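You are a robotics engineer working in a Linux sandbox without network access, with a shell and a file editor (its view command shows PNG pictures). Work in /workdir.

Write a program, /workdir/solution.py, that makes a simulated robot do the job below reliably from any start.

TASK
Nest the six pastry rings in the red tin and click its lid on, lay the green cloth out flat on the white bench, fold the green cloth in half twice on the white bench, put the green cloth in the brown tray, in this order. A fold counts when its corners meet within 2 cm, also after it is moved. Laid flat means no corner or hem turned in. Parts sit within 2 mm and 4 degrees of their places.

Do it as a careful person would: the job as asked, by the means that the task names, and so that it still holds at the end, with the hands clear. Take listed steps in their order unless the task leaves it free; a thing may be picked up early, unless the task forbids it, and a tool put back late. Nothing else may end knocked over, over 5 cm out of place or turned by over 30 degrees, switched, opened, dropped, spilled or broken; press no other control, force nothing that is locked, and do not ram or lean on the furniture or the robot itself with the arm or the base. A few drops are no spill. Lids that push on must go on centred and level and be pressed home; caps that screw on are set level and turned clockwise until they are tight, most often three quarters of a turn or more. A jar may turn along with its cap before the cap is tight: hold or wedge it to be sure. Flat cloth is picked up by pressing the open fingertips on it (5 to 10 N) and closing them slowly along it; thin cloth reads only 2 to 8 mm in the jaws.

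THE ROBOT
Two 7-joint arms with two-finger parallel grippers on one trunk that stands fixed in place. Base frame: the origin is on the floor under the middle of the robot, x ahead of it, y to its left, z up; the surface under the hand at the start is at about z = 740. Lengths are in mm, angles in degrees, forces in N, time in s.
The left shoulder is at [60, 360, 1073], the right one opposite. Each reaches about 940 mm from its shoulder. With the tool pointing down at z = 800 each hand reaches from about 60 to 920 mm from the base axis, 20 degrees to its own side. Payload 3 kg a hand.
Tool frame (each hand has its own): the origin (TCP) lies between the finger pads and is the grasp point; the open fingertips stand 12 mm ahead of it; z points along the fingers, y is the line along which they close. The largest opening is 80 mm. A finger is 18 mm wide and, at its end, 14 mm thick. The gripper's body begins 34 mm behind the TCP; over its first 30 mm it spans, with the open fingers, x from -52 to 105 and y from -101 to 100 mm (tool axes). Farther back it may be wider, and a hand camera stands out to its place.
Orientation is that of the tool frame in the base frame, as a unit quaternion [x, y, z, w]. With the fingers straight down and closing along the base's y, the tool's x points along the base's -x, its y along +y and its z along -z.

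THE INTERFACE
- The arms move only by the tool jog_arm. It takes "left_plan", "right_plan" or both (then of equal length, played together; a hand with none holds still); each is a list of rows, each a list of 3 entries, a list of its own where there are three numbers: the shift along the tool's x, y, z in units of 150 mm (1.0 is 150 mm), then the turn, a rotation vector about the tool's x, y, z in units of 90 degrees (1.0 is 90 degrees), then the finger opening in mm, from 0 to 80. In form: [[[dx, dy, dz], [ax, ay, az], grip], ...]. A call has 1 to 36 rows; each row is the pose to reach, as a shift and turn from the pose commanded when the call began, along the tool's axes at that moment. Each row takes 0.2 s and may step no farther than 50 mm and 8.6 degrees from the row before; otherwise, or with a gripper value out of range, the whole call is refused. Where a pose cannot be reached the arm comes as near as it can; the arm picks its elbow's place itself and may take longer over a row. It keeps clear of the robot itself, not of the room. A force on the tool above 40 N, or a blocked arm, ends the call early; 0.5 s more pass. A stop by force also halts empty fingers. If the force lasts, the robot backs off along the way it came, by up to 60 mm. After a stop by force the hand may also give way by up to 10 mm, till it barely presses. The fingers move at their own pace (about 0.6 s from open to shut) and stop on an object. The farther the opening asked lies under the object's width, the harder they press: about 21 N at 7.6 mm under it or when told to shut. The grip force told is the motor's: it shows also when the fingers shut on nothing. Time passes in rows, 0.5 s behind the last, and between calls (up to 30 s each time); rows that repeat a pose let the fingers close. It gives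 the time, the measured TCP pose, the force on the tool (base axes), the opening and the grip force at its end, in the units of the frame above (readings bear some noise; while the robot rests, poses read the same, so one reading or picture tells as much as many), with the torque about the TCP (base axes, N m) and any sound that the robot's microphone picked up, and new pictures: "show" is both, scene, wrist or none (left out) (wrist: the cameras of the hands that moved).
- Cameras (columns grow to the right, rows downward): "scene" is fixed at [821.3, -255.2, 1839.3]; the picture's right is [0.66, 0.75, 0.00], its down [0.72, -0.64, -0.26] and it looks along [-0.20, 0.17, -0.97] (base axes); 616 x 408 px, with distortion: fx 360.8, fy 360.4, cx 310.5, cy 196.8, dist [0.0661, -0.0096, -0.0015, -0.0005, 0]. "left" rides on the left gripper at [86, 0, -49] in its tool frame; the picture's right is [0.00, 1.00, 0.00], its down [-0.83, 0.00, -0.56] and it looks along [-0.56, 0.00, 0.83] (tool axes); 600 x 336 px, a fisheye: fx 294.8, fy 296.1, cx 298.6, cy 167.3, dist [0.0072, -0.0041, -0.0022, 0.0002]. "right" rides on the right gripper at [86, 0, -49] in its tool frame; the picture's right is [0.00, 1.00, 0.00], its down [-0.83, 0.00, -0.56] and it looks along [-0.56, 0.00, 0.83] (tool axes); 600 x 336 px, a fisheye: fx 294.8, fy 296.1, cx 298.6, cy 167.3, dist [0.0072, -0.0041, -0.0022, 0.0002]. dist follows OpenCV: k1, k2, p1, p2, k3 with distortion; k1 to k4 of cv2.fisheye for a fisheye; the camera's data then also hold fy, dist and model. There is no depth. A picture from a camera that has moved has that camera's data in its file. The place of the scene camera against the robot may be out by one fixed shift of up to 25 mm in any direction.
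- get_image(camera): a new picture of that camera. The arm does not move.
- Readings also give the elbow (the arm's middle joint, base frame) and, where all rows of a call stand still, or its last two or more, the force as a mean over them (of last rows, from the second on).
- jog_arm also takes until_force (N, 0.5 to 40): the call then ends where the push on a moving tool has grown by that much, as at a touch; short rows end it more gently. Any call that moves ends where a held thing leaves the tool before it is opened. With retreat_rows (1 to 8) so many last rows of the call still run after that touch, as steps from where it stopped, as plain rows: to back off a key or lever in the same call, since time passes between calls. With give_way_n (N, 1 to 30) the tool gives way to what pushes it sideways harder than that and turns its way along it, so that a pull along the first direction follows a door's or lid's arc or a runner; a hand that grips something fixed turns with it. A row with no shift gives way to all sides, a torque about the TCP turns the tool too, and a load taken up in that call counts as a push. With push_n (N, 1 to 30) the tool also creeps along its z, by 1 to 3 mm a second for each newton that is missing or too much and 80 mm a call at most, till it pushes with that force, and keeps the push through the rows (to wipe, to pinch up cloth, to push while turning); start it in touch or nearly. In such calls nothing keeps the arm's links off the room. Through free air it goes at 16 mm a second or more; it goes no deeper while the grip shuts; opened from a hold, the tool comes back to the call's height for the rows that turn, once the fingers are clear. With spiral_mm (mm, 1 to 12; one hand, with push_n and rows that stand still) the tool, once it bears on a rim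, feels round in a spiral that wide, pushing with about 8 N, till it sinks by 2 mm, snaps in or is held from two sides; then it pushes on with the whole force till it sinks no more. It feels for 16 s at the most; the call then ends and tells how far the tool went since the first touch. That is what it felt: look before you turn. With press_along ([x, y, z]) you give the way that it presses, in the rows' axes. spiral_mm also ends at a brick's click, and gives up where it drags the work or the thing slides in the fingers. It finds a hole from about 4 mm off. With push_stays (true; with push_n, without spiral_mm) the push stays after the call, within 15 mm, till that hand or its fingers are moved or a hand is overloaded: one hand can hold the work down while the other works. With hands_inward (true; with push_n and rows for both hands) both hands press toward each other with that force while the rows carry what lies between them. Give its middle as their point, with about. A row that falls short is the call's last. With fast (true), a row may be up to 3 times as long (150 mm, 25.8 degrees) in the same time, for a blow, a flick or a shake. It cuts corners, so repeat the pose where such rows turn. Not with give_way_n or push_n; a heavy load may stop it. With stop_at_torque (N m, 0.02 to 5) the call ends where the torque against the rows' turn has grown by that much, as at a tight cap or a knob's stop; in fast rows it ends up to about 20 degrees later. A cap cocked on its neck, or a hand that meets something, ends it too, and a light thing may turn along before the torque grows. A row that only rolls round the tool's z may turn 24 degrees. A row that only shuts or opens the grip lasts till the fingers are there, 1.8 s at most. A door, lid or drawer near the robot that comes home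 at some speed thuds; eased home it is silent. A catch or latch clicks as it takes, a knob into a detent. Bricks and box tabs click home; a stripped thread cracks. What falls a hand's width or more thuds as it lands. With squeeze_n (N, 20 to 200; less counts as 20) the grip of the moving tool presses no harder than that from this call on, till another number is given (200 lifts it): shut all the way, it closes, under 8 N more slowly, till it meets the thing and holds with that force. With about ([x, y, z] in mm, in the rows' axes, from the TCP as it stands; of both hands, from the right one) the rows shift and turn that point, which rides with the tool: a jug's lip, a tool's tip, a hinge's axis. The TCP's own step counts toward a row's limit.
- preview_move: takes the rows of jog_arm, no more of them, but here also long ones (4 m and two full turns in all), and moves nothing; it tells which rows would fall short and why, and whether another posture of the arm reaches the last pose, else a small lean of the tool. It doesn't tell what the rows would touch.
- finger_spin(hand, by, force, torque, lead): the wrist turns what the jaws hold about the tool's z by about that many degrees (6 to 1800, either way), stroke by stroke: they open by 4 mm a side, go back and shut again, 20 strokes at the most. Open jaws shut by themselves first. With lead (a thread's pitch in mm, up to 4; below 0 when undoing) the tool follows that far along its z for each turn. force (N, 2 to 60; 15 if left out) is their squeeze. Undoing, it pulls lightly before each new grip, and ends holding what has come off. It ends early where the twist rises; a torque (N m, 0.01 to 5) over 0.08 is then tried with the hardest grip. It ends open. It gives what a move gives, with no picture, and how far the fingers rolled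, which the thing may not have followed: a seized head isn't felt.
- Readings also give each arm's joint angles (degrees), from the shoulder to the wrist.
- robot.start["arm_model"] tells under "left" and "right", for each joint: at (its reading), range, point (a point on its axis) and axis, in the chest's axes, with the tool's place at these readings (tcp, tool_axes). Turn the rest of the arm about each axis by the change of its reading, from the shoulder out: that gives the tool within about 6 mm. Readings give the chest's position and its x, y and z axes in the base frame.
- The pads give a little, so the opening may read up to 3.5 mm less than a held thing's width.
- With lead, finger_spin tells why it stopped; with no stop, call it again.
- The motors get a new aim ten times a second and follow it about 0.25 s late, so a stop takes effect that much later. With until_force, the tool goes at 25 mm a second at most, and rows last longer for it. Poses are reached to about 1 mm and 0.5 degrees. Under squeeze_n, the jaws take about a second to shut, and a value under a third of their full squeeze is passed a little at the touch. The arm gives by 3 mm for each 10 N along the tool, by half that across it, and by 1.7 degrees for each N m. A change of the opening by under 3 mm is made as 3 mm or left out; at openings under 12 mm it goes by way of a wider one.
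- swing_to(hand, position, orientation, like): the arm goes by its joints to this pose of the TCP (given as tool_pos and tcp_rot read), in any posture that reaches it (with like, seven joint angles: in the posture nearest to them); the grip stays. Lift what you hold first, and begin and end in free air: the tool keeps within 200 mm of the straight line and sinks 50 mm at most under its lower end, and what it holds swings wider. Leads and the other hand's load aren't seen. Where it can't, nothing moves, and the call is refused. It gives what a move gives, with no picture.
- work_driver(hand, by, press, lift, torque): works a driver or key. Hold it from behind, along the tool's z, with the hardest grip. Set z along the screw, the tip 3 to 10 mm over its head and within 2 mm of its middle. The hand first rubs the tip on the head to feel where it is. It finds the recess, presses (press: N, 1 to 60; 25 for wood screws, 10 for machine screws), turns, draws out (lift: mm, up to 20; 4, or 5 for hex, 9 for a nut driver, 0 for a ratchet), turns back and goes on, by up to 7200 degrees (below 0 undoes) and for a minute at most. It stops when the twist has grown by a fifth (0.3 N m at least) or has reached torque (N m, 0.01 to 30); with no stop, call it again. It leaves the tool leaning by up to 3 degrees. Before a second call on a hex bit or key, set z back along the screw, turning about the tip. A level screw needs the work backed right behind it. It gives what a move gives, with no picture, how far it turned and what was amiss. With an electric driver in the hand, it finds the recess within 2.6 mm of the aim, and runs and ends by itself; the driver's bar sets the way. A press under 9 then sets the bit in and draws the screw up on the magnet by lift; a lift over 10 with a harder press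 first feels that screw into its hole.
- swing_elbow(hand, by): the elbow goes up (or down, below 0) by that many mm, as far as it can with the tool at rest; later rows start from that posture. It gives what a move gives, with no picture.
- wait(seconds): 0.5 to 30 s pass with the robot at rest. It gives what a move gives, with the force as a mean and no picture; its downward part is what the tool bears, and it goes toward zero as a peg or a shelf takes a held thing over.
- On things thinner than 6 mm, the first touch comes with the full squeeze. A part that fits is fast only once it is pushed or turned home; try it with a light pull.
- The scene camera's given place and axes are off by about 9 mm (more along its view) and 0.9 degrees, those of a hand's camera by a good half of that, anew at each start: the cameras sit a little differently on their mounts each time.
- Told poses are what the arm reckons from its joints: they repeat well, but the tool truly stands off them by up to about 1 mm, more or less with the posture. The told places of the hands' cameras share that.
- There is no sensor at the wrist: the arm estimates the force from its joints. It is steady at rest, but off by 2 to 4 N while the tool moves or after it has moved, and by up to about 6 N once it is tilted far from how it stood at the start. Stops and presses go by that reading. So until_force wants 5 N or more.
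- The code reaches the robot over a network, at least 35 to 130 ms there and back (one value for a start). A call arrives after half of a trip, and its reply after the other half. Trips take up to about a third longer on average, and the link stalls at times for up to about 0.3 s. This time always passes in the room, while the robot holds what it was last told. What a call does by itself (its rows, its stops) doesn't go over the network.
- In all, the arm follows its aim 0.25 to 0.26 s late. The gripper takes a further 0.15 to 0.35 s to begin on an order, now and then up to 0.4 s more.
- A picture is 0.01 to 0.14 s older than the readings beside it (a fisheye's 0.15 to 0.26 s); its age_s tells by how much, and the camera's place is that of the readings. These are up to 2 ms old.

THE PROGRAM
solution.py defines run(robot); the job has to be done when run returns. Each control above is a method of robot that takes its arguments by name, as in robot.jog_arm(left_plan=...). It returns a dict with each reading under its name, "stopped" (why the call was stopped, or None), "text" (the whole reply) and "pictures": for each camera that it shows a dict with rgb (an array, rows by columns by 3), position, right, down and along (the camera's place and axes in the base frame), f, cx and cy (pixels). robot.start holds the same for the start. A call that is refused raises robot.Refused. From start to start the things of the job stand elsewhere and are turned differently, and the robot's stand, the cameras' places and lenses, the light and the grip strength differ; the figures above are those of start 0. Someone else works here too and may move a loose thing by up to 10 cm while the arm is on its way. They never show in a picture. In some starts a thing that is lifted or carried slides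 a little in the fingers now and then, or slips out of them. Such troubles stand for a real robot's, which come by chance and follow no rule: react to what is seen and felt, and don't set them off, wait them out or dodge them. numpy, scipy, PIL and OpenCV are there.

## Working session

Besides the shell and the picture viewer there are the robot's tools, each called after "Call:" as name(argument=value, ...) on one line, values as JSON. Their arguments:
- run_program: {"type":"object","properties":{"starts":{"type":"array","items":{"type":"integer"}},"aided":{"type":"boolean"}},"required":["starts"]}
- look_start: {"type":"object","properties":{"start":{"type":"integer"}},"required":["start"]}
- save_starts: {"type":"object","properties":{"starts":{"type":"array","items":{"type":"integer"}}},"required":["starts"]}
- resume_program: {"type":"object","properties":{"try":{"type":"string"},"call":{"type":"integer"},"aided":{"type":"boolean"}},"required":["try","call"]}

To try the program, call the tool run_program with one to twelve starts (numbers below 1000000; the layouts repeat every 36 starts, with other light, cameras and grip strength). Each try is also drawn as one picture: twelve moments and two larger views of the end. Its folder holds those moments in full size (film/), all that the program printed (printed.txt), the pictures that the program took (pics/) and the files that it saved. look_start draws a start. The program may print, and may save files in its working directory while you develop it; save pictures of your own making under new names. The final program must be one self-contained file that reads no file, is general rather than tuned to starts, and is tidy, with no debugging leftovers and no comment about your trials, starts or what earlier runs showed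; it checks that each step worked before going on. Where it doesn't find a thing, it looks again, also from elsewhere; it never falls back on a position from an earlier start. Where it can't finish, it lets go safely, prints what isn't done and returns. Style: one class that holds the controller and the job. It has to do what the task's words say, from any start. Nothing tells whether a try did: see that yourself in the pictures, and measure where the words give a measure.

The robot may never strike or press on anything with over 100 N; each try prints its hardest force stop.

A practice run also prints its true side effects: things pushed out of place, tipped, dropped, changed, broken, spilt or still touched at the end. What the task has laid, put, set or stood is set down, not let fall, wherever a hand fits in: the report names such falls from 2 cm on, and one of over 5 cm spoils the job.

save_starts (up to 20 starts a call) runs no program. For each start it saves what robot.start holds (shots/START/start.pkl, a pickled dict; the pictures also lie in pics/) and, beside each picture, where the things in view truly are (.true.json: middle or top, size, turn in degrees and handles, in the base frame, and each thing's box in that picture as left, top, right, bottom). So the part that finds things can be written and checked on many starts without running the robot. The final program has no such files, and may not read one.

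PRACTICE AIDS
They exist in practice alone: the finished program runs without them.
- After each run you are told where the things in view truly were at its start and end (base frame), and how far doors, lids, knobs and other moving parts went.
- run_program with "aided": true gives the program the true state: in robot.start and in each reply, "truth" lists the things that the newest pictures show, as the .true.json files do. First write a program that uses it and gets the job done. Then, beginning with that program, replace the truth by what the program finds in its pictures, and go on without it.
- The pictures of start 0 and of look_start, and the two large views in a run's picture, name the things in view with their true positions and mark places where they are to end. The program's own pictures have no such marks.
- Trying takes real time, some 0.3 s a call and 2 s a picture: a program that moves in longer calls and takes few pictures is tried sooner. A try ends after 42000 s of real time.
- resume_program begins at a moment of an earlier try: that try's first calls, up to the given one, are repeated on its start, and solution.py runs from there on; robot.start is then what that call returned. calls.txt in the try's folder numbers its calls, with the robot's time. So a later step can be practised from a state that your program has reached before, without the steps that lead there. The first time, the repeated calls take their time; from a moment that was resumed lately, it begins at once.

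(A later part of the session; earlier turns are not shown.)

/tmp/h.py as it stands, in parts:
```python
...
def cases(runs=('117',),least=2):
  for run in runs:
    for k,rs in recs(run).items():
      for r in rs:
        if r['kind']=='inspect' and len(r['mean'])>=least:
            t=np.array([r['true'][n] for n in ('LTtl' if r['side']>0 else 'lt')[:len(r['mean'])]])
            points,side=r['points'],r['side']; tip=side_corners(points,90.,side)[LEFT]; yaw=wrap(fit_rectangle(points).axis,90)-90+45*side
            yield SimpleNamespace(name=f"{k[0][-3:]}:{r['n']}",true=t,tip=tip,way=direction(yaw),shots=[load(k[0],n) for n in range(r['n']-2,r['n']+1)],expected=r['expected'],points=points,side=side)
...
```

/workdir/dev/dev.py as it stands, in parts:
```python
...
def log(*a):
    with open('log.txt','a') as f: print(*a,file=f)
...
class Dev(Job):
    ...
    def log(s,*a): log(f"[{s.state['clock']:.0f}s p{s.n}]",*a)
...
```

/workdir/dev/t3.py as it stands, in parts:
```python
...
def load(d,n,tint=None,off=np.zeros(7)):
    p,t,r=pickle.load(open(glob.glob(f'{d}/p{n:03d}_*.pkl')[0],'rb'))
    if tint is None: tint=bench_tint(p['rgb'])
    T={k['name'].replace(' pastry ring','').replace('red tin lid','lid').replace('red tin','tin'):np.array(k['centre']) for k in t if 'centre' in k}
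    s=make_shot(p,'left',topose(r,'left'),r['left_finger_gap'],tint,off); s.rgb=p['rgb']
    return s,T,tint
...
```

```bash
cd /workdir && cat src/50_room.py; cat dev/dev.py | head -120
```

```text
    # ------------------------------------------------------------ making room

    def slide_tin(self, xy):
        """Takes the closed tin by its knob and shifts it, barely off the bench, without turning it."""
        for _ in range(6):
            hand, foot = self.tin_hand(), self.seat("lid")
            if np.linalg.norm(foot[:2] - xy) < 12:
                return
            self.park(OTHER[hand])
            grasps = [pose_at(foot, foot[2] + hold_height("lid"), self.bearing(hand, foot) + SIDE[hand] * twist, tilt)
                      for tilt in TILTS for twist in sorted(range(-180, 91, 15), key=abs)]
            grasp = max(grasps, key=lambda pose: min(8, self.slack(hand, self.close_view(hand, pose)), self.path_slack(
                hand, [shifted(pose, 50 * UP), pose, np.r_[xy, pose[2:]], np.r_[xy, pose[2] + 50, pose[3:]]])))
            self.grip[hand] = KNOB + 16
            fits = detect_round(self.look_from(hand, self.close_view(hand, grasp)), "lid", foot[2])
            if not fits:
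                self.places["lid"] = self.places["tin"]
                self.find_again("lid")
            self.places["tin"] = np.r_[(fits[0].foot if fits else self.places["lid"])[:2], BENCH_Z]
            if fits and np.linalg.norm(fits[0].foot - foot) < 12:
                grasp[:2] = fits[0].foot[:2]
                with suppress(Failed):
                    self.shift_tin(hand, grasp, xy)
        raise Failed("the tin could not be shifted")

    def shift_tin(self, hand, grasp, xy):
        self.go(hand, shifted(grasp, 45 * UP), shifted(grasp, 20 * UP), speed=150)
        self.grasp(hand, "lid", grasp, self.seat("lid"))
        start = shifted(self.pose(hand), 2 * UP)
        goal = np.r_[xy, start[2:]]
        ease = np.r_[unit(goal - start)[:2], 0.0] * min(6, np.linalg.norm(goal - start) / 8)
        if self.go(hand, start, shifted(start, ease), shifted(start, 3 * ease), shifted(goal, -3 * ease),
                   shifted(goal, -ease), goal, speed=100):
            self.go(hand, shifted(goal, -5 * UP), until_force=6)
        self.places["tin"] = np.r_[self.pose(hand)[:2], BENCH_Z]
        self.release(hand)

    def find_tray(self):
        """Looks for the tray, first where it was last seen."""
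        spots = [(x, y) for y in (-420, -200) for x in (560, 420, 700)]
        self.grip[RIGHT] = 80.0
        for xy in ([] if self.tray is None else [self.tray.middle]) + spots:
            for _ in range(2):
                tray = detect_tray(self.look_from(RIGHT, self.view_pose(RIGHT, np.array(xy, float), 440)))
                if tray is None:
                    break
                if np.linalg.norm(tray.middle - xy) < 70:
                    self.tray = tray
                    return
                xy = tray.middle
        raise Failed("the tray is not found")

    def slide_tray(self, xy, axis):
        """Takes the tray by a long rim and slides it to a place, with its long sides at this heading.

        It turns at the right end of the bench, clear of the cloth.
        """
        self.park(LEFT)
        for _ in range(5):
            self.find_tray()
            start, goal = np.r_[self.tray.middle, self.tray.axis], np.r_[xy, axis]
            if np.linalg.norm(goal[:2] - start[:2]) < 10 and abs(goal[2] - start[2]) < 4:
                return
            right, left = sorted((start, goal), key=lambda place: place[1])
            bend = np.r_[left[0], right[1], left[2]] if left[1] - right[1] > 40 else (start + goal) / 2
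            places = [start + share * (bend - start) for share in (0, 0.04, 0.15, 0.36, 0.57, 0.78, 0.95)]
            places += [bend + share * (goal - bend) for share in (0.05, 0.22, 0.43, 0.64, 0.85, 0.96, 1)]
            path = [pose_at(place[:2] + (TRAY[1] / 2 - 1) * across(direction(place[2])), TRAY_RIM_Z + 2, place[2])
                    for place in places]
            self.grip[RIGHT] = 24.0
            self.travel(RIGHT, shifted(path[0], 24 * UP), z=830, dwell=2)
            if self.go(RIGHT, path[0], until_force=6):
                self.fingers([RIGHT], 0, 0)
                if self.gap(RIGHT) > LEAST_GAP and self.go(RIGHT, *path[1:], speed=100):
                    self.tray.middle = xy
                self.fingers([RIGHT], 16, 16)
            self.go(RIGHT, shifted(self.pose(RIGHT), 50 * UP), speed=150)
        raise Failed("the tray could not be slid")

    def make_room(self):
        """Chooses where on the bench to work on the cloth, and takes the tin out of the way."""
        self.park(LEFT)
        self.find_tray()
        self.tray_home, self.tin_home = (self.tray.middle, self.tray.axis), self.places["tin"][:2]
        self.near_edge = min(self.near_edge, self.tray.corners[:, 0].min() - 35)     # the tray stands on the bench
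        self.work = np.array([np.clip(self.near_edge + 220, 600, 660), max(self.tray.corners[:, 1].max() + 305, 0)])
        self.cloth = self.work
        aside = np.array([730, self.left_edge - 55])
        if self.places["tin"][1] < aside[1] - 30 or self.places["tin"][0] < aside[0] - 100:
            self.slide_tin(aside)


import pickle, time, traceback
np.set_printoptions(precision=1, suppress=True, linewidth=220)
def log(*a):
    with open('log.txt','a') as f: print(*a,file=f)
def tname(n): return n.replace(' pastry ring','').replace('red tin lid','lid').replace('red tin','tin').replace('green cloth','cloth')
class Dev(Job):
    n=0
    def __init__(s,robot):
        super().__init__(robot); s.T={}; s.see(robot.start); s.t0=time.time()
    def see(s,r):
        for t in r.get('truth') or []: s.T[tname(t['name'])]=t
    def log(s,*a): log(f"[{s.state['clock']:.0f}s p{s.n}]",*a)
    def jog(s,plans,**o):
        super().jog(plans,**o)
        for l in s.state['text'].split('\n'):
            if not l.startswith(('left_','right_','chest','clock','left joints allow','right joints allow','stops so far','hardest press')) and 'as much as was asked' not in l: s.log('  !',l[:200])
    def shoot(s,hand):
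        real=s.robot.get_image; box={}
        class P:
            def get_image(_,camera):
                box['r']=real(camera=camera); return box['r']
        rob=s.robot; s.robot=P()
        try: shot=super().shoot(hand)
        finally: s.robot=rob
        s.n+=1; s.see(box['r']); shot.n=s.n
        pickle.dump((box['r']['pictures'][hand],box['r'].get('truth'),dict(hand=hand,pose=shot.pose,gap=s.gap(hand),tint=s.tint[hand],mount=s.mount[hand])),open(f'p{s.n:03d}_{hand}.pkl','wb'))
        return shot
    def scene(s):
        r=s.robot.get_image(camera='scene'); s.n+=1; s.see(r)
        pickle.dump((r['pictures']['scene'],r.get('truth'),{}),open(f'p{s.n:03d}_scene.pkl','wb'))
def traced(name,show=lambda s,a,r:''):
    f=getattr(Job,name)
    def g(s,*a,**k):
        try: r=f(s,*a,**k)
        except Failed as e:
            s.log(name,'FAILED',e); raise
        s.log(name,*[x for x in a if isinstance(x,str)],show(s,a,r)); return r
    setattr(Dev,name,g)
def guarded(s,f):
    try: f()
    except Failed as e: s.log('FAILED',e); print('FAILED',e)
    except Exception: s.log(traceback.format_exc()); print(traceback.format_exc().strip().split("\n")[-1][:150])
    s.log('END real',int(time.time()-s.t0))
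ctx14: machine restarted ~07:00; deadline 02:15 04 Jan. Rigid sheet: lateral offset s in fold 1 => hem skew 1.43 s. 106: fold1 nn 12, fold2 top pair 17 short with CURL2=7
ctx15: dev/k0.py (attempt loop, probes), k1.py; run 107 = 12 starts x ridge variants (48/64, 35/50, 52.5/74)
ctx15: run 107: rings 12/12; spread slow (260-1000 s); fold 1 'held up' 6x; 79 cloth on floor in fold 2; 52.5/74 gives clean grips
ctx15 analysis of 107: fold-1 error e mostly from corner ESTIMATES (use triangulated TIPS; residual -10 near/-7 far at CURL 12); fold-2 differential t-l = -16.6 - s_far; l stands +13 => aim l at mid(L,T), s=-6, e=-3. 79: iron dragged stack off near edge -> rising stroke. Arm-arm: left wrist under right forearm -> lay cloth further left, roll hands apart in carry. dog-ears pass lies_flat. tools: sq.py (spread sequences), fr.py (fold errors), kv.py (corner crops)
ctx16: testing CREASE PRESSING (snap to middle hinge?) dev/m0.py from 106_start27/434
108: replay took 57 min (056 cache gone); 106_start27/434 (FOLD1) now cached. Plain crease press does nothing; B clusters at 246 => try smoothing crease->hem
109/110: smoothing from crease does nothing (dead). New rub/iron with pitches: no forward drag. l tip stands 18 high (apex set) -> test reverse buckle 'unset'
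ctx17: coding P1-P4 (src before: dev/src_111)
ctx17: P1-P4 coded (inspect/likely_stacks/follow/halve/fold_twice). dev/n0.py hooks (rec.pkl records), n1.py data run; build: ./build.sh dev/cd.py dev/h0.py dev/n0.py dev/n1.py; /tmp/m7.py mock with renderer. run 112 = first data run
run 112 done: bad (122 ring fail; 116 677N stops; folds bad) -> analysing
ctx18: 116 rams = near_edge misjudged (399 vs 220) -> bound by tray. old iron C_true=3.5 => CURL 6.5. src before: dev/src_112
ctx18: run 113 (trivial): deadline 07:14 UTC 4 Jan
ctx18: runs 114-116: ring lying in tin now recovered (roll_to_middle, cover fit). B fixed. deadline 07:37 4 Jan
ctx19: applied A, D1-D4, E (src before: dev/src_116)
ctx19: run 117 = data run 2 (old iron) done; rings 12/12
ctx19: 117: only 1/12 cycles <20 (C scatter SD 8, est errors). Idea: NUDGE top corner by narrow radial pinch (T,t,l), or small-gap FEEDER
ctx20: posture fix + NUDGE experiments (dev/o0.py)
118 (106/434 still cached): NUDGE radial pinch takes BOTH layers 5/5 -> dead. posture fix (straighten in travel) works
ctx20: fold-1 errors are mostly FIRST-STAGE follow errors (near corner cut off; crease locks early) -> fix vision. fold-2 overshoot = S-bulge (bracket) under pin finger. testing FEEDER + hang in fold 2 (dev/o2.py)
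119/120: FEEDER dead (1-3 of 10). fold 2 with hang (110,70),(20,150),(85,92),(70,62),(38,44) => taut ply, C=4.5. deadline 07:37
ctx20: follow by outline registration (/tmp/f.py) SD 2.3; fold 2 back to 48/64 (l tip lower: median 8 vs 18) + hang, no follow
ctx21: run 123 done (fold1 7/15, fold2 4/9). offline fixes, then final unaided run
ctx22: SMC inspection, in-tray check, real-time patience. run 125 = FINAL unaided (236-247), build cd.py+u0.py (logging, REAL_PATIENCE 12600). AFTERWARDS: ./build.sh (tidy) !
```

```bash
cd /workdir && cat fr.py | head -60; python3 fr.py 123 2>&1 | tail -40; diff dev/src_123/70_fold.py src/70_fold.py | head -150; diff dev/src_123/10_head.py src/10_head.py
```

```text
import sys,re,glob,numpy as np
np.set_printoptions(precision=0,suppress=True,sign='+',formatter={'float':lambda v:f'{v:+3.0f}'})
def nums(s): return np.array([float(v) for v in re.findall(r'-?\d+\.?\d*',s)])
def cs(l):
    g=lambda k:nums(re.search(r'(?<![-\w])'+k+r'\[(.*?)\]',l)[1])
    L=g('L')
    if 'T-L' in l: lo=g('l'); return dict(L=L,T=L+g('T-L'),l=lo,t=lo+g('t-l'))
    return dict(L=L,T=L+g('T'),t=L+g('t'),l=L+g('l'))
for n in '01':
 for d in sorted(sum((glob.glob(f'runs/{r}*') for r in sys.argv[1:]),[])):
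  for blk in open(d+'/log.txt').read().split('] plan ')[1:]:
    if blk[0]!=n: continue
    m=re.search(r'MARK fold.*|fold_over FAILED',blk)
    if not m or 'FAIL' in m[0]: continue
    blk=blk[:m.end()]; E=[(nums(a).reshape(2,2),cs(b)) for a,b in re.findall(r'  ends (.*) gaps (.*)',blk)]; F=cs(m[0])
    P=re.findall(r'pinch left \[(.*?)\].*?gap ([\d.]+) right \[(.*?)\].*gap ([\d.]+)',blk)[-1]; held=np.array([nums(P[0])[:2],nums(P[2])[:2]])
    tk,c0=E[0]; b,c1=E[-1]
    if n=='0':
        T0=np.array([c0['T'],c0['t']]); B0=np.array([c0['L'],c0['l']]); B=np.array([c1['L'],c1['l']]); B2=np.array([F['L'],F['l']]); T2=np.array([F['T'],F['t']])
        print(d[-3:],'seen-true taken x',(tk-T0[:,:2])[:,0],'y',(tk-T0[:,:2])[:,1],'z',T0[:,2],'flap',(held-T0[:,:2])[:,1],'base x',(b-B[:,:2])[:,0],'y',(b-B[:,:2])[:,1],'len',np.linalg.norm((B0-T0)[:,:2],axis=1)-490,'skew',np.array([T0[0,1]-T0[1,1],B[0,1]-B[1,1]]),'drag',(B2-B)[:,1],'=> x',(T2-B2)[:,0],'y',(T2-B2)[:,1])
    else:
        print(d[-3:],'seen-l',tk[0]-c0['l'][:2],'seen-t',tk[0]-c0['t'][:2],'held-l',held[0]-c0['l'][:2],'flaps',(tk-held)[:,0],'base-L',b[0]-c1['L'][:2],'drag',(F['L']-c1['L'])[:2],'=> T',F['T']-F['L'],'t',F['t']-F['L'],'l',F['l']-F['L'])
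Traceback (most recent call last):
  File "/workdir/fr.py", line 17, in <module>
    tk,c0=E[0]; b,c1=E[-1]
          ~^^^
IndexError: list index out of range
13c13,14
<             return max(poses, key=lambda pose: min(6, self.slack(hand, pose), self.slack(hand, shifted(pose, 30 * fold.onward))))
---
>             return max(poses, key=lambda pose: min(6, self.slack(hand, pose),
>                                                    self.slack(hand, shifted(pose, 30 * fold.onward))))
42c43
<     def inspect(self, points, side, expected=None):
---
>     def inspect(self, points, side, expected=None, hand=LEFT, floor=BENCH_Z):
44,48c45,48
<         tip = side_corners(points, 90.0, side)[LEFT]
<         yaw, corners = wrap(fit_rectangle(points).axis, 90) - 90 + 45 * side, []
<         expected = np.array([[*tip, BENCH_Z]]) if expected is None else expected
<         self.park(RIGHT)
<         self.grip[LEFT] = 80.0
---
>         tip, skew = side_corners(points, 90.0, side)[LEFT], wrap(fit_rectangle(points).axis, 90)
>         yaw, corners = skew - 90 + 45 * side, []
>         self.park(OTHER[hand])
>         self.grip[hand] = 80.0
50,51c50,51
<             pose = pose_at(tip + slope * CLOSE * direction(yaw + turn), BENCH_Z + CLOSE, yaw, 27)
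<             pose = self.lean(LEFT, shifted(pose, -tool_axes(pose) @ CAMERA))
---
>             pose = pose_at(tip + slope * CLOSE * direction(yaw + turn), floor + CLOSE, yaw, 27)
>             pose = self.lean(hand, shifted(pose, -tool_axes(pose) @ CAMERA))
53c53,55
<                 corners.append(corner_near(self.look_from(LEFT, pose, pose[2]), tip, direction(yaw), 35, extent=112))
---
>                 shot = self.look_from(hand, pose, pose[2])
>                 shot.eye = shot.eye - (floor - BENCH_Z) * UP
>                 corners.append(corner_near(shot, tip, direction(yaw), 35, extent=112))
56,57c58,70
<         moved = drift(corners[0], expected)
<         return likely_stacks(corners, expected + moved * (np.linalg.norm(moved) > 25))
---
>         expected = np.array([[*tip, BENCH_Z]]) if expected is None else expected
>         moved = np.r_[tip - apex(expected[:, :2], direction(yaw)), 0.0]
>         halves, onward = HALVES[len(expected)], direction(skew + (180 if len(expected) > 2 else 90))
>         behind = tip - (halves[0] + 15) * onward + np.outer(range(20, 60, 4), np.sqrt(2) * direction(yaw) + onward)
>         means = np.median(nearest(points, behind) @ onward) + np.array(halves)
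>         return likely_stacks(corners, expected + moved * (np.linalg.norm(moved) > 25), onward, means)
> 
>     def check_corners(self, stacks, rigour, neat=True):
>         """Gives the chance that the corners meet; the more time is left to try again, the greater it has to be."""
>         chance = neat * min(np.mean(breadth_of(stack) < MEETING) for stack in stacks)
>         if chance < rigour * np.interp(self.time_left(), (200, 700, 2000, 6000), (0, 0.3, 0.58, 0.74)):
>             raise Failed("the corners of the cloth do not meet")
>         return chance
89c102,103
<             places = {hand: xy + ((goals[hand] - xy) @ fold.onward - flaps[hand]) * fold.onward for hand, xy in places.items()}
---
>             places = {hand: xy + ((goals[hand] - xy) @ fold.onward - flaps[hand]) * fold.onward
>                       for hand, xy in places.items()}
131,134c145
<         """Folds the flat cloth twice; gives its outline, unless the corners do not seem to meet.
< 
<         The less time is left for another attempt, the less sure of that it has to be.
<         """
---
>         """Folds the flat cloth twice; gives its outline and the stacks of tips that it may well have."""
136c147
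<         for number in (0, 1):
---
>         for number, rigour in enumerate((0.6, 1.0)):
140,145c151,152
<             chance = lies_folded(points, number + 1) * min(np.mean(breadth_of(stack) < MEETING) for stack in stacks)
<             if chance < np.interp(PATIENCE - self.state["clock"], (200, 600, 2000), (0, 0.4, 0.7)):
<                 raise Failed("the corners of the cloth do not meet")
<         if chance < 0.4:
<             print("Not done well: the corners of the folded cloth seem to lie over 2 cm apart.")
<         return points
---
>             self.check_corners(stacks, rigour, lies_folded(points, number + 1))
>         return points, stacks[0]
148c155
<         """Spreads the cloth and folds it twice, anew if a fold turns out badly; gives its outline."""
---
>         """Spreads the cloth and folds it twice, anew if a fold turns out badly."""
156c163
<         """With the right hand, pins the folded cloth near its closed corner and pushes the far crease up against the pin."""
---
>         """One right finger pins the folded cloth near its closed corner; the other pushes the crease against it."""
170c177
<         """Takes the folded cloth at its closed corner, where all layers hang together, and draws it over the tray's rim."""
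---
>         """Takes the folded cloth at its closed corner, where all layers hang together, and draws it into the tray."""
186c193
<         """Sets the tray corner to corner with the folded cloth and draws that into it."""
---
>         """Sets the tray corner to corner with the folded cloth and draws that into it; gives its outline there."""
199c206
<                 return
---
>                 return points
204c211,212
<         for _ in range(2):
---
>         while True:
>             points, stack = self.fold_cloth()
206c214,219
<                 return self.stow(self.fold_cloth())
---
>                 points = self.stow(points)
>                 with suppress(Failed):
>                     stack = self.inspect(points, 1, stack.mean(axis=0), RIGHT, TRAY_FLOOR_Z)
>                 if self.check_corners([stack], 0.45) < 0.3:
>                     print("Not done well: the corners of the folded cloth seem to lie over 2 cm apart.")
>                 return
208d220
<         return self.stow(self.fold_cloth())
6a7
> import time
35c36,37
< PATIENCE = 3000.0           # s, after which no new attempt at the cloth is begun
---
> PATIENCE = 9000.0           # s by the robot's clock, after which no new attempt at the cloth is begun
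> REAL_PATIENCE = 36000.0     # the same in real time
48c50,52
< CREEPS = ((0, -3), (-2, 3, 11, -5))     # for each fold, how far onward of its aim each layer ends, lowest first
---
> CREEPS = ((0, -2), (2, -1, 12, -1))     # for each fold, how far onward of its aim each layer ends, lowest first
> # For each number of layers, how far the tips of each hem lie from the opposite side, the outer hem first.
> HALVES = {1: (486.0,), 2: (242.5,), 4: (173.5, 177.0)}
61a66
> FINE = 0.5                  # the grid on which a corner of the cloth is studied
```

```bash
cd /workdir && cat /tmp/k7.py; cat /tmp/k2.py; sed -n '/^def corner_near/,$p' src/20_cloth_vision.py
```

```text
exec(open('/tmp/k2.py').read())
import sys
B=[];E=[];D=[]
for c in cs:
    if len(c.true)!=int(sys.argv[1]): continue
    for q in c.corners: q.hems=np.array([direction(heading(q.way)+t) for t in (-45,45)])
    visible_tips=lambda q:q.vis
    skew=wrap(fit_rectangle(c.points).axis,90); e=c.expected; tip=c.tip
    if int(c.name[:3])>=180 and len(c.true)==4: e=e+np.outer([-4,4,-1,-4],[1,0,0])
    moved=np.r_[tip-apex(e[:,:2],c.way),0.]
    halves,onward=HALVES[len(e)],direction(skew+(180 if len(e)>2 else 90))
    crease=np.median(nearest(c.points,tip-(halves[0]+15)*onward+np.outer(range(20,60,4),np.sqrt(2)*c.way+onward))@onward)
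    D.append((c.true+c.true[::-1])[:len(halves),:2]@onward/2-crease-halves)
    s=likely_stacks(c.corners,e+moved*(np.linalg.norm(moved)>25),onward,crease+np.array(halves)); b=breadth_of(s); t=breadth_of(c.true)
    print(c.name[:3],f"{t:.0f}/{np.median(b):.0f}/{np.mean(b<20):.2f}"+'m'*int(np.linalg.norm(moved)>25),end='  '); B.append((np.mean(b<20)-(t<20))**2); E.append(np.abs(s.mean(0)-c.true))
print(np.mean(B),np.median(E,0).round(1).tolist(),I(np.transpose(D)))
exec(open('/workdir/dev/off.py').read())
from rc import I
cs=pickle.load(open('/tmp/cases.pkl','rb'))
def show(cs,cols=6,k=1.25):
    ims=[]
    for c in cs:
        for q in c.corners:
            l=q.light; d=(l-np.median(l[q.cloth>0]))*400+128; im=cv2.cvtColor(np.clip(d,0,255).astype(np.uint8),cv2.COLOR_GRAY2BGR); im[q.cloth==0]=(255,230,200)
            A=np.linalg.inv(np.array([q.places[0,1]-q.places[0,0],q.places[1,0]-q.places[0,0]]))
            for p,col in zip(as_seen(q,c.true)[::-1],((0,0,255),(0,200,255),(255,0,255),(255,0,0))): cv2.circle(im,tuple(int(v) for v in (p-q.places[0,0])@A),2,col,-1)
            for p in q.vis: cv2.circle(im,tuple(int(v) for v in (p-q.places[0,0])@A),6,(0,160,0),1)
            im=cv2.resize(np.ascontiguousarray(im[40:240,40:240]),None,fx=k,fy=k); cv2.putText(im,c.name,(3,12),0,.4,(255,0,0),1); ims.append(im)
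    cv2.imwrite('/workdir/view/a.png',mont(ims,cols))
def corner_near(shot, xy, way, reach, z=BENCH_Z + 5, extent=64.0):
    """The corner near a place that leads about this way into the cloth, as a picture shows it on the level z.

    It comes with a fine grid of places to this extent along its hems, and with the cloth and the light on that grid.
    """
    points = border(colour_map([shot], "cloth", z)[0] & around(xy, reach + 90), 1500)
    tips = [corner.tip for corner in ([] if points is None else find_corners(points))
            if corner.inward @ way > 0.85 and np.linalg.norm(corner.tip - xy) < reach]
    steps, hems = np.arange(-44, extent, FINE), np.array([direction(heading(way) + turn) for turn in (-45, 45)])
    places = nearest(np.array(tips or [xy]), xy) + steps[:, None, None] * hems[0] + steps[:, None] * hems[1]
    pixels = project(shot, np.dstack([places, np.full(places.shape[:2], z)]))
    cloth = (sample(colour_mask(shot, "cloth") * shot.visible, pixels) > 0.5).astype(np.uint8)
    cloth = cv2.morphologyEx(cloth, cv2.MORPH_OPEN, disc(3))
    if not tips or not cloth.any():
        raise Failed("a corner of the cloth is not where it should be")
    return SimpleNamespace(eye=shot.eye, z=z, way=way, hems=hems, tip=apex(places[cloth > 0], way),
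                           places=places, cloth=cloth, light=np.log(sample(shot.grey, pixels) + 2))


def apex(points, way):
    """The tip of a wedge, a little blunter than a corner and open this way, that just holds some points."""
    normals = np.array([direction(heading(way) + turn) for turn in (-32, 32)]).T
    return (points @ normals).min(axis=-2) @ np.linalg.inv(normals)


def as_seen(corner, tips):
    """Where points in space appear on the level on which a corner is seen."""
    return corner.eye[:2] + (tips - corner.eye)[..., :2] * (corner.z - corner.eye[2]) / (tips - corner.eye)[..., 2:]


def drift(corner, tips):
    """How far a stack of tips has slid along the bench, to judge by a corner's outline."""
    return np.r_[corner.tip - apex(as_seen(corner, tips), corner.way), 0.0]


def hem_strength(light, cloth):
    """How clearly a hem runs on down the rows from each cell of a corner's grid; above 1, one does."""
    inner = cv2.erode(cloth, disc(7)).astype(np.float32)
    detail = (light - blurred(light * inner, 4) / (blurred(inner, 4) + 1e-6)) * inner
    slopes = np.gradient(blurred(detail, 1), axis=1), np.gradient(blurred(cloth.astype(np.float32), 2), axis=1)
    seam = rim = 0
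    for lean in np.tan(np.radians(np.arange(-25, 26, 5))):
        halves = np.zeros((2, 61, 61), np.float32)
        for half, run in zip(halves, (np.arange(1, 15), np.arange(15, 30))):
            half[30 + run, 30 + np.round(run * lean).astype(int)] = 1 / len(run)
        shades, edges = ([cv2.filter2D(slope, -1, half) for half in halves] for slope in slopes)
        seam = np.maximum(seam, np.maximum(np.minimum(*shades), -np.maximum(*shades)))
        rim = np.maximum(rim, np.minimum(*edges))
    strength = np.maximum(seam / (4 * np.median(seam[cloth > 0]) + 0.004), rim / 0.11)
    return cv2.dilate(strength.astype(np.float32), disc(7))


def visible_tips(corner):
    """The places at a corner from which two hems run on."""
    excess = np.minimum(hem_strength(corner.light, corner.cloth), hem_strength(corner.light.T, corner.cloth.T).T) - 1
    count, labels = cv2.connectedComponents((excess > 0).astype(np.uint8))
    return np.array([np.average(corner.places[labels == i], axis=0, weights=excess[labels == i])
                     for i in range(1, count)] or [corner.tip])


def agreement(errors, scale, doubt):
    """The log likelihood of errors in measurements that are about this exact, but now and then wrong."""
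    return np.log(np.exp(-(errors / scale) ** 2 / 2) + doubt / (1 + (errors / scale / 6) ** 2))


def view_fitness(corner):
    """A function that tells how well stacks of tips, lowest first, agree with a view of a corner."""
    found, outside = visible_tips(corner) + corner.way, cv2.distanceTransform(1 - corner.cloth, cv2.DIST_L2, 3) * FINE

    def fitness(stacks):
        seen = as_seen(corner, stacks)
        inside = (seen - corner.places[0, 0]) @ corner.hems.T
        hidden = np.triu((inside[:, :, None] - inside[:, None]).min(axis=-1) - 1, 1).max(axis=-1)
        # The hems of a tip that stands up seem to meet below it.
        meetings = as_seen(corner, stacks - 0.35 * np.maximum(stacks[..., 2:] - BENCH_Z - 5, 0) * UP)
        misses = np.linalg.norm(meetings[:, :, None] - found, axis=-1) + hidden[..., None]
        return (agreement(np.linalg.norm(apex(seen, corner.way) - corner.tip, axis=1), 1.1, 0.003)
                + agreement(sample(outside, inside[..., ::-1] / FINE, 30.0), 2.5, 0.1).sum(axis=1)
                + agreement(misses.min(axis=1), 2.2, 0.1).sum(axis=1) + agreement(misses[:, -1].min(axis=1), 2.2, 0.1))

    return fitness


def likely_stacks(corners, expected, onward, means, count=1000, stages=120):
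    """Stacks of tips, lowest first, that agree with several views of a corner and, where hidden, with what is expected.

    The stack as a whole, its upper half and each tip may be off, and the tips may stand up.  As the cloth
    keeps its length, the two tips of each hem lie, in the mean, about so far onward.  Found by annealing.
    """
    random, layers = np.random.default_rng(0), np.arange(len(expected))[:, None]
    upper, top = layers >= len(layers) // 2, layers == len(layers) - 1
    views = [view_fitness(corner) for corner in corners]

    def build(draws):
        shifts = 4.5 * draws[:, :1] + 6 * upper * draws[:, 1:2] + 3.3 * draws[:, 2:]
        rises = 0.7 + np.abs(np.where(top, 6, 1.4) * draws[:, 2:, 2:] + 9 * top * (layers > 0))
        return np.dstack([expected[:, :2] + shifts[..., :2], BENCH_Z + np.cumsum(rises, axis=1)])

    def rate(draws):
        stacks = build(draws)
        errors = (stacks + stacks[:, ::-1])[:, :len(means), :2] @ onward / 2 - means
        return sum(view(stacks) for view in views) + agreement(errors, 2.6, 0.03).sum(axis=1)

    draws = random.standard_t(4, (count, len(layers) + 2, 3))
    ratings = rate(draws)
    for stage in range(1, stages + 1):
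        shares = np.cumsum(np.exp((ratings - ratings.max()) / stages))
        kept = np.searchsorted(shares, (np.arange(count) + random.uniform(0, 0.99)) / count * shares[-1])
        redrawn = random.random(draws.shape) < 2 / draws[0].size
        varied = np.where(redrawn, random.standard_t(4, draws.shape), draws[kept])
        rated = rate(varied)
        better = random.exponential(size=count) > (ratings[kept] - rated) * stage / stages
        draws, ratings = np.where(better[:, None, None], varied, draws[kept]), np.where(better, rated, ratings[kept])
    return build(draws)


def stacked(base, taken, onward, aside, creeps):
    """The stack of tips that results when one is turned over this way and set on another, or a little aside."""
    upper = (taken - taken.mean(axis=0))[::-1, :2]
    upper += base.mean(axis=0)[:2] + aside - 2 * np.outer(upper @ onward, onward)
    return np.c_[np.vstack([base[:, :2], upper]) + np.outer(creeps, onward), np.full(len(creeps), BENCH_Z + 5)]


def breadth_of(stacks):
    """How far apart the farthest two tips of each stack are."""
    return np.linalg.norm(stacks[..., None, :] - stacks[..., None, :, :], axis=-1).max(axis=(-1, -2))


# ---------------------------------------------------------------- the bench and the tray in pictures

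def bench_edge(shots, start, outward):
    """Where the bench ends, going from a place on it in a direction."""
    steps = np.arange(0, 560, CELL)
    xy = start + steps[:, None, None] * outward + np.arange(-150, 151, 10)[:, None] * across(outward)
    strength = np.zeros(len(steps) - 6)
    for shot in shots:
        pixels = project(shot, np.dstack([xy, np.full(xy.shape[:2], BENCH_Z)]))
        grey, chroma, seen = (sample(image, pixels) for image in (shot.grey, shot.chroma, shot.visible))
        change = (np.abs(grey[6:] - grey[:-6]) + np.abs(chroma[6:] - chroma[:-6])) / (grey[:-6] + 10)
        strength = np.maximum(strength, np.median(change * (seen[6:] * seen[:-6] > 0.9), axis=1))
    return start + steps[np.argmax(strength > min(0.7 * strength.max(), 0.3))] * outward


def detect_tray(shot):
    """The rectangle of the tray's rim, or None."""
    mask = colour_map([shot], "brown", TRAY_RIM_Z)[0]
    _, labels, stats, _ = cv2.connectedComponentsWithStats(cv2.morphologyEx(mask, cv2.MORPH_CLOSE, disc(7)))
    for index in 1 + np.argsort(-stats[1:, cv2.CC_STAT_AREA])[:4]:
        points = border((labels == index).astype(np.uint8))
        if points is not None:
            rectangle = fit_rectangle(points, snap=0)
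            if np.abs([rectangle.lengths - TRAY[0], rectangle.breadths - TRAY[1]]).max() < 22:
                rectangle.axis = 45 + wrap(rectangle.axis - 45, 180)
                return rectangle
    return None
```

```bash
cd /workdir && cat > /tmp/q1.py <<'E'
import pickle,numpy as np
cs=pickle.load(open('/tmp/cases.pkl','rb'))
def I(v): return str(np.round(v).astype(int).tolist()).replace(' ','')
for c in cs:
    if len(c.true)==4 and int(c.name[:3])>=180:
        t=c.true; m=t[:2].mean(0); m[2]=740
        print(c.name,I(t-m),'exp',I(c.expected-m), int(np.linalg.norm(t[:,None]-t,axis=2).max()))
E
python3 /tmp/q1.py; for d in runs/123_start* runs/125_start*; do grep -B3 "fold_over $" $d/log.txt | grep -c . >/dev/null; python3 - $d <<'E'
import sys,re
L=open(sys.argv[1]+'/log.txt').read().split('\n')
last=None
for i,l in enumerate(L):
    if ' pinch left' in l and 'right' in l: last=l
    if 'lies_folded 2' in l or re.search(r'MARK fold ?(1|2)? .*all',l) and 0: print(sys.argv[1][-3:],re.sub(r'\s+',' ',last)[:200])
E
done; sed -n '/1336s p120. check_corners/,/1423s p126. check/p' runs/125_start238/log.txt | cut -c1-220
```

```text
181:132 [[-1,-2,4],[1,2,5],[-17,6,1],[-2,6,13]] exp [[8,4,5],[1,5,5],[-6,1,5],[9,8,5]] 19
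186:112 [[6,-2,1],[-6,2,1],[13,2,5],[4,-20,4]] exp [[15,-4,5],[-1,1,5],[0,3,5],[8,-6,5]] 24
187:98 [[4,0,1],[-4,0,1],[-22,4,3],[-22,-6,17]] exp [[-9,-4,5],[-16,-4,5],[-19,-2,5],[-11,-6,5]] 30
188:123 [[2,6,1],[-2,-6,4],[-6,-2,7],[2,-4,27]] exp [[4,6,5],[-4,-6,5],[-10,0,5],[4,1,5]] 28
192:100 [[-3,1,2],[3,-1,3],[-7,2,6],[5,2,15]] exp [[1,3,5],[0,3,5],[-11,5,5],[7,1,5]] 15
192:154 [[-2,2,4],[2,-2,4],[-5,6,7],[-2,10,14]] exp [[11,4,5],[-1,4,5],[-3,1,5],[8,8,5]] 16
195:102 [[0,3,1],[0,-3,4],[-4,-4,3],[4,-4,15]] exp [[9,-1,5],[-3,-5,5],[-5,-6,5],[6,-1,5]] 16
197:97 [[-6,2,4],[6,-2,3],[-38,-7,1],[-16,1,5]] exp [[-6,3,5],[-5,-3,5],[-15,-3,5],[-2,4,5]] 44
199:99 [[-7,-4,1],[7,4,4],[-6,8,3],[11,6,16]] exp [[0,3,5],[-7,-1,5],[-14,3,5],[2,-2,5]] 25
181 [1238s p121] pinch left [700.4 100.5 756.9 -88.9 -8.3 0.4] Fz 11 gap 5.3 right [704.4 -97.6 755.4 91.1 -8.2 -0.8] Fz 11 gap 8.2
186 [1040s p101] pinch left [678.1 109.3 756. -90.1 -8.2 0.3] Fz 12 gap 3.9 right [682.5 -87.1 755.5 90.1 -7.9 -0.5] Fz 9 gap 4.3
187 [618s p87] pinch left [715.2 107. 756.6 -93.3 -8.1 0.1] Fz 10 gap 6.8 right [698.5 -82. 755.2 86.3 -8.4 -0.3] Fz 10 gap 4.0
188 [925s p112] pinch left [630.4 113.5 755.5 -98.9 -7.9 0.3] Fz 10 gap 5.6 right [600.4 -82.8 755.4 81. -7.8 -0.6] Fz 10 gap 4.7
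192 [681s p89] pinch left [744.1 88.5 755.4 -95.7 -7.5 0.3] Fz 11 gap 4.9 right [ 726.9 -112.8 755.4 84.8 -8.4 -0.5] Fz 12 gap 6.5
192 [1228s p143] pinch left [737.8 88.4 755.3 -91. -7.9 0.4] Fz 11 gap 6.8 right [ 734.8 -109.4 755.5 89.1 -7.7 -0.5] Fz 10 gap 4.3
195 [772s p91] pinch left [695.4 112.9 755.7 -85.3 -8.2 0.2] Fz 10 gap 4.3 right [712. -87.3 755.9 95.3 -8.1 -0.4] Fz 11 gap 4.0
197 [691s p86] pinch left [685.9 122. 755.8 -94.8 -8.1 0.7] Fz 10 gap 3.6 right [672.3 -77.8 755.6 85.2 -7.9 -0.2] Fz 12 gap 3.3
199 [704s p88] pinch left [692.1 106.3 756.3 -90.6 -8.3 0.4] Fz 9 gap 3.8 right [689.9 -98.9 754.6 89.8 -7.9 -0.3] Fz 11 gap 3.8
238 [1356s p122] pinch left [708.7 114.5 756.1 -88.9 -7.8 0.2] Fz 10 gap 4.1 right [711.1 -86.4 755.1 91.4 -7.8 -0.6] Fz 10 gap 3.9
240 [886s p85] pinch left [705.1 111.7 755.8 -91.9 -8.2 0.4] Fz 9 gap 4.0 right [697.1 -88.5 755.4 88.4 -7.8 -0.9] Fz 11 gap 4.0
241 [759s p83] pinch left [672.6 116.2 756.1 -89.4 -8.1 0.4] Fz 10 gap 4.7 right [678.6 -74.2 754.5 90.6 -7.9 -0.7] Fz 11 gap 3.8
241 [1317s p121] pinch left [683.5 94. 757.1 -90. -8.3 0.3] Fz 10 gap 4.9 right [ 690.2 -105.4 754.3 89.9 -8. -0.9] Fz 9 gap 4.7
242 [892s p85] pinch left [643.9 111.2 755.9 -91.1 -8. 0.2] Fz 11 gap 5.3 right [641. -77.4 755.9 88.7 -8. -0.5] Fz 10 gap 3.7
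243 [709s p75] pinch left [673.9 106. 755.8 -89.1 -7.9 0.3] Fz 10 gap 3.8 right [671.1 -91.6 756.1 91.2 -8.1 -0.7] Fz 11 gap 4.3
246 [1261s p112] pinch left [725.5 106.6 755.6 -94.3 -8. 0.5] Fz 12 gap 4.8 right [708.3 -96.4 755.4 86.5 -7.8 -0.7] Fz 12 gap 4.8
[1336s p120] check_corners MARK 1.00 left 1582
[1350s p122] touch left z 756.7 Fz 0 right z 755.7 Fz 2
[1356s p122] pinch left [708.7 114.5 756.1 -88.9  -7.8   0.2] Fz 10 gap 4.1 right [711.1 -86.4 755.1  91.4  -7.8  -0.6] Fz 10 gap 3.9
[1374s p122] touch left z 758.8 Fz 1 right z 758.1 Fz 2
[1392s p122] touch left z 758.7 Fz 1 right z 757.5 Fz -1
[1405s p122] fold_over 
[1412s p123] cloth_outline area 46 (434,-108 a106 b3) (618,-113 a86 b4) (619,140 a85 b5) (446,140 a95 b7)
      mid [525.9  14.8] ax 90 L [252.7 248.3] B [185.7 184.1] rough 8 blunt 9
      
[1423s p126] inspect MARK 1 est 20 P 0.58 [[436,131,741],[441,134,743],[441,132,745],[448,138,755]]
   lies_folded 2 True mid [525.4  12.2] ax 90 L [247.6 255.3] B [186.6 183.5] rough 6 blunt 9
[1423s p126] check_corners MARK 0.58 left 1412
```

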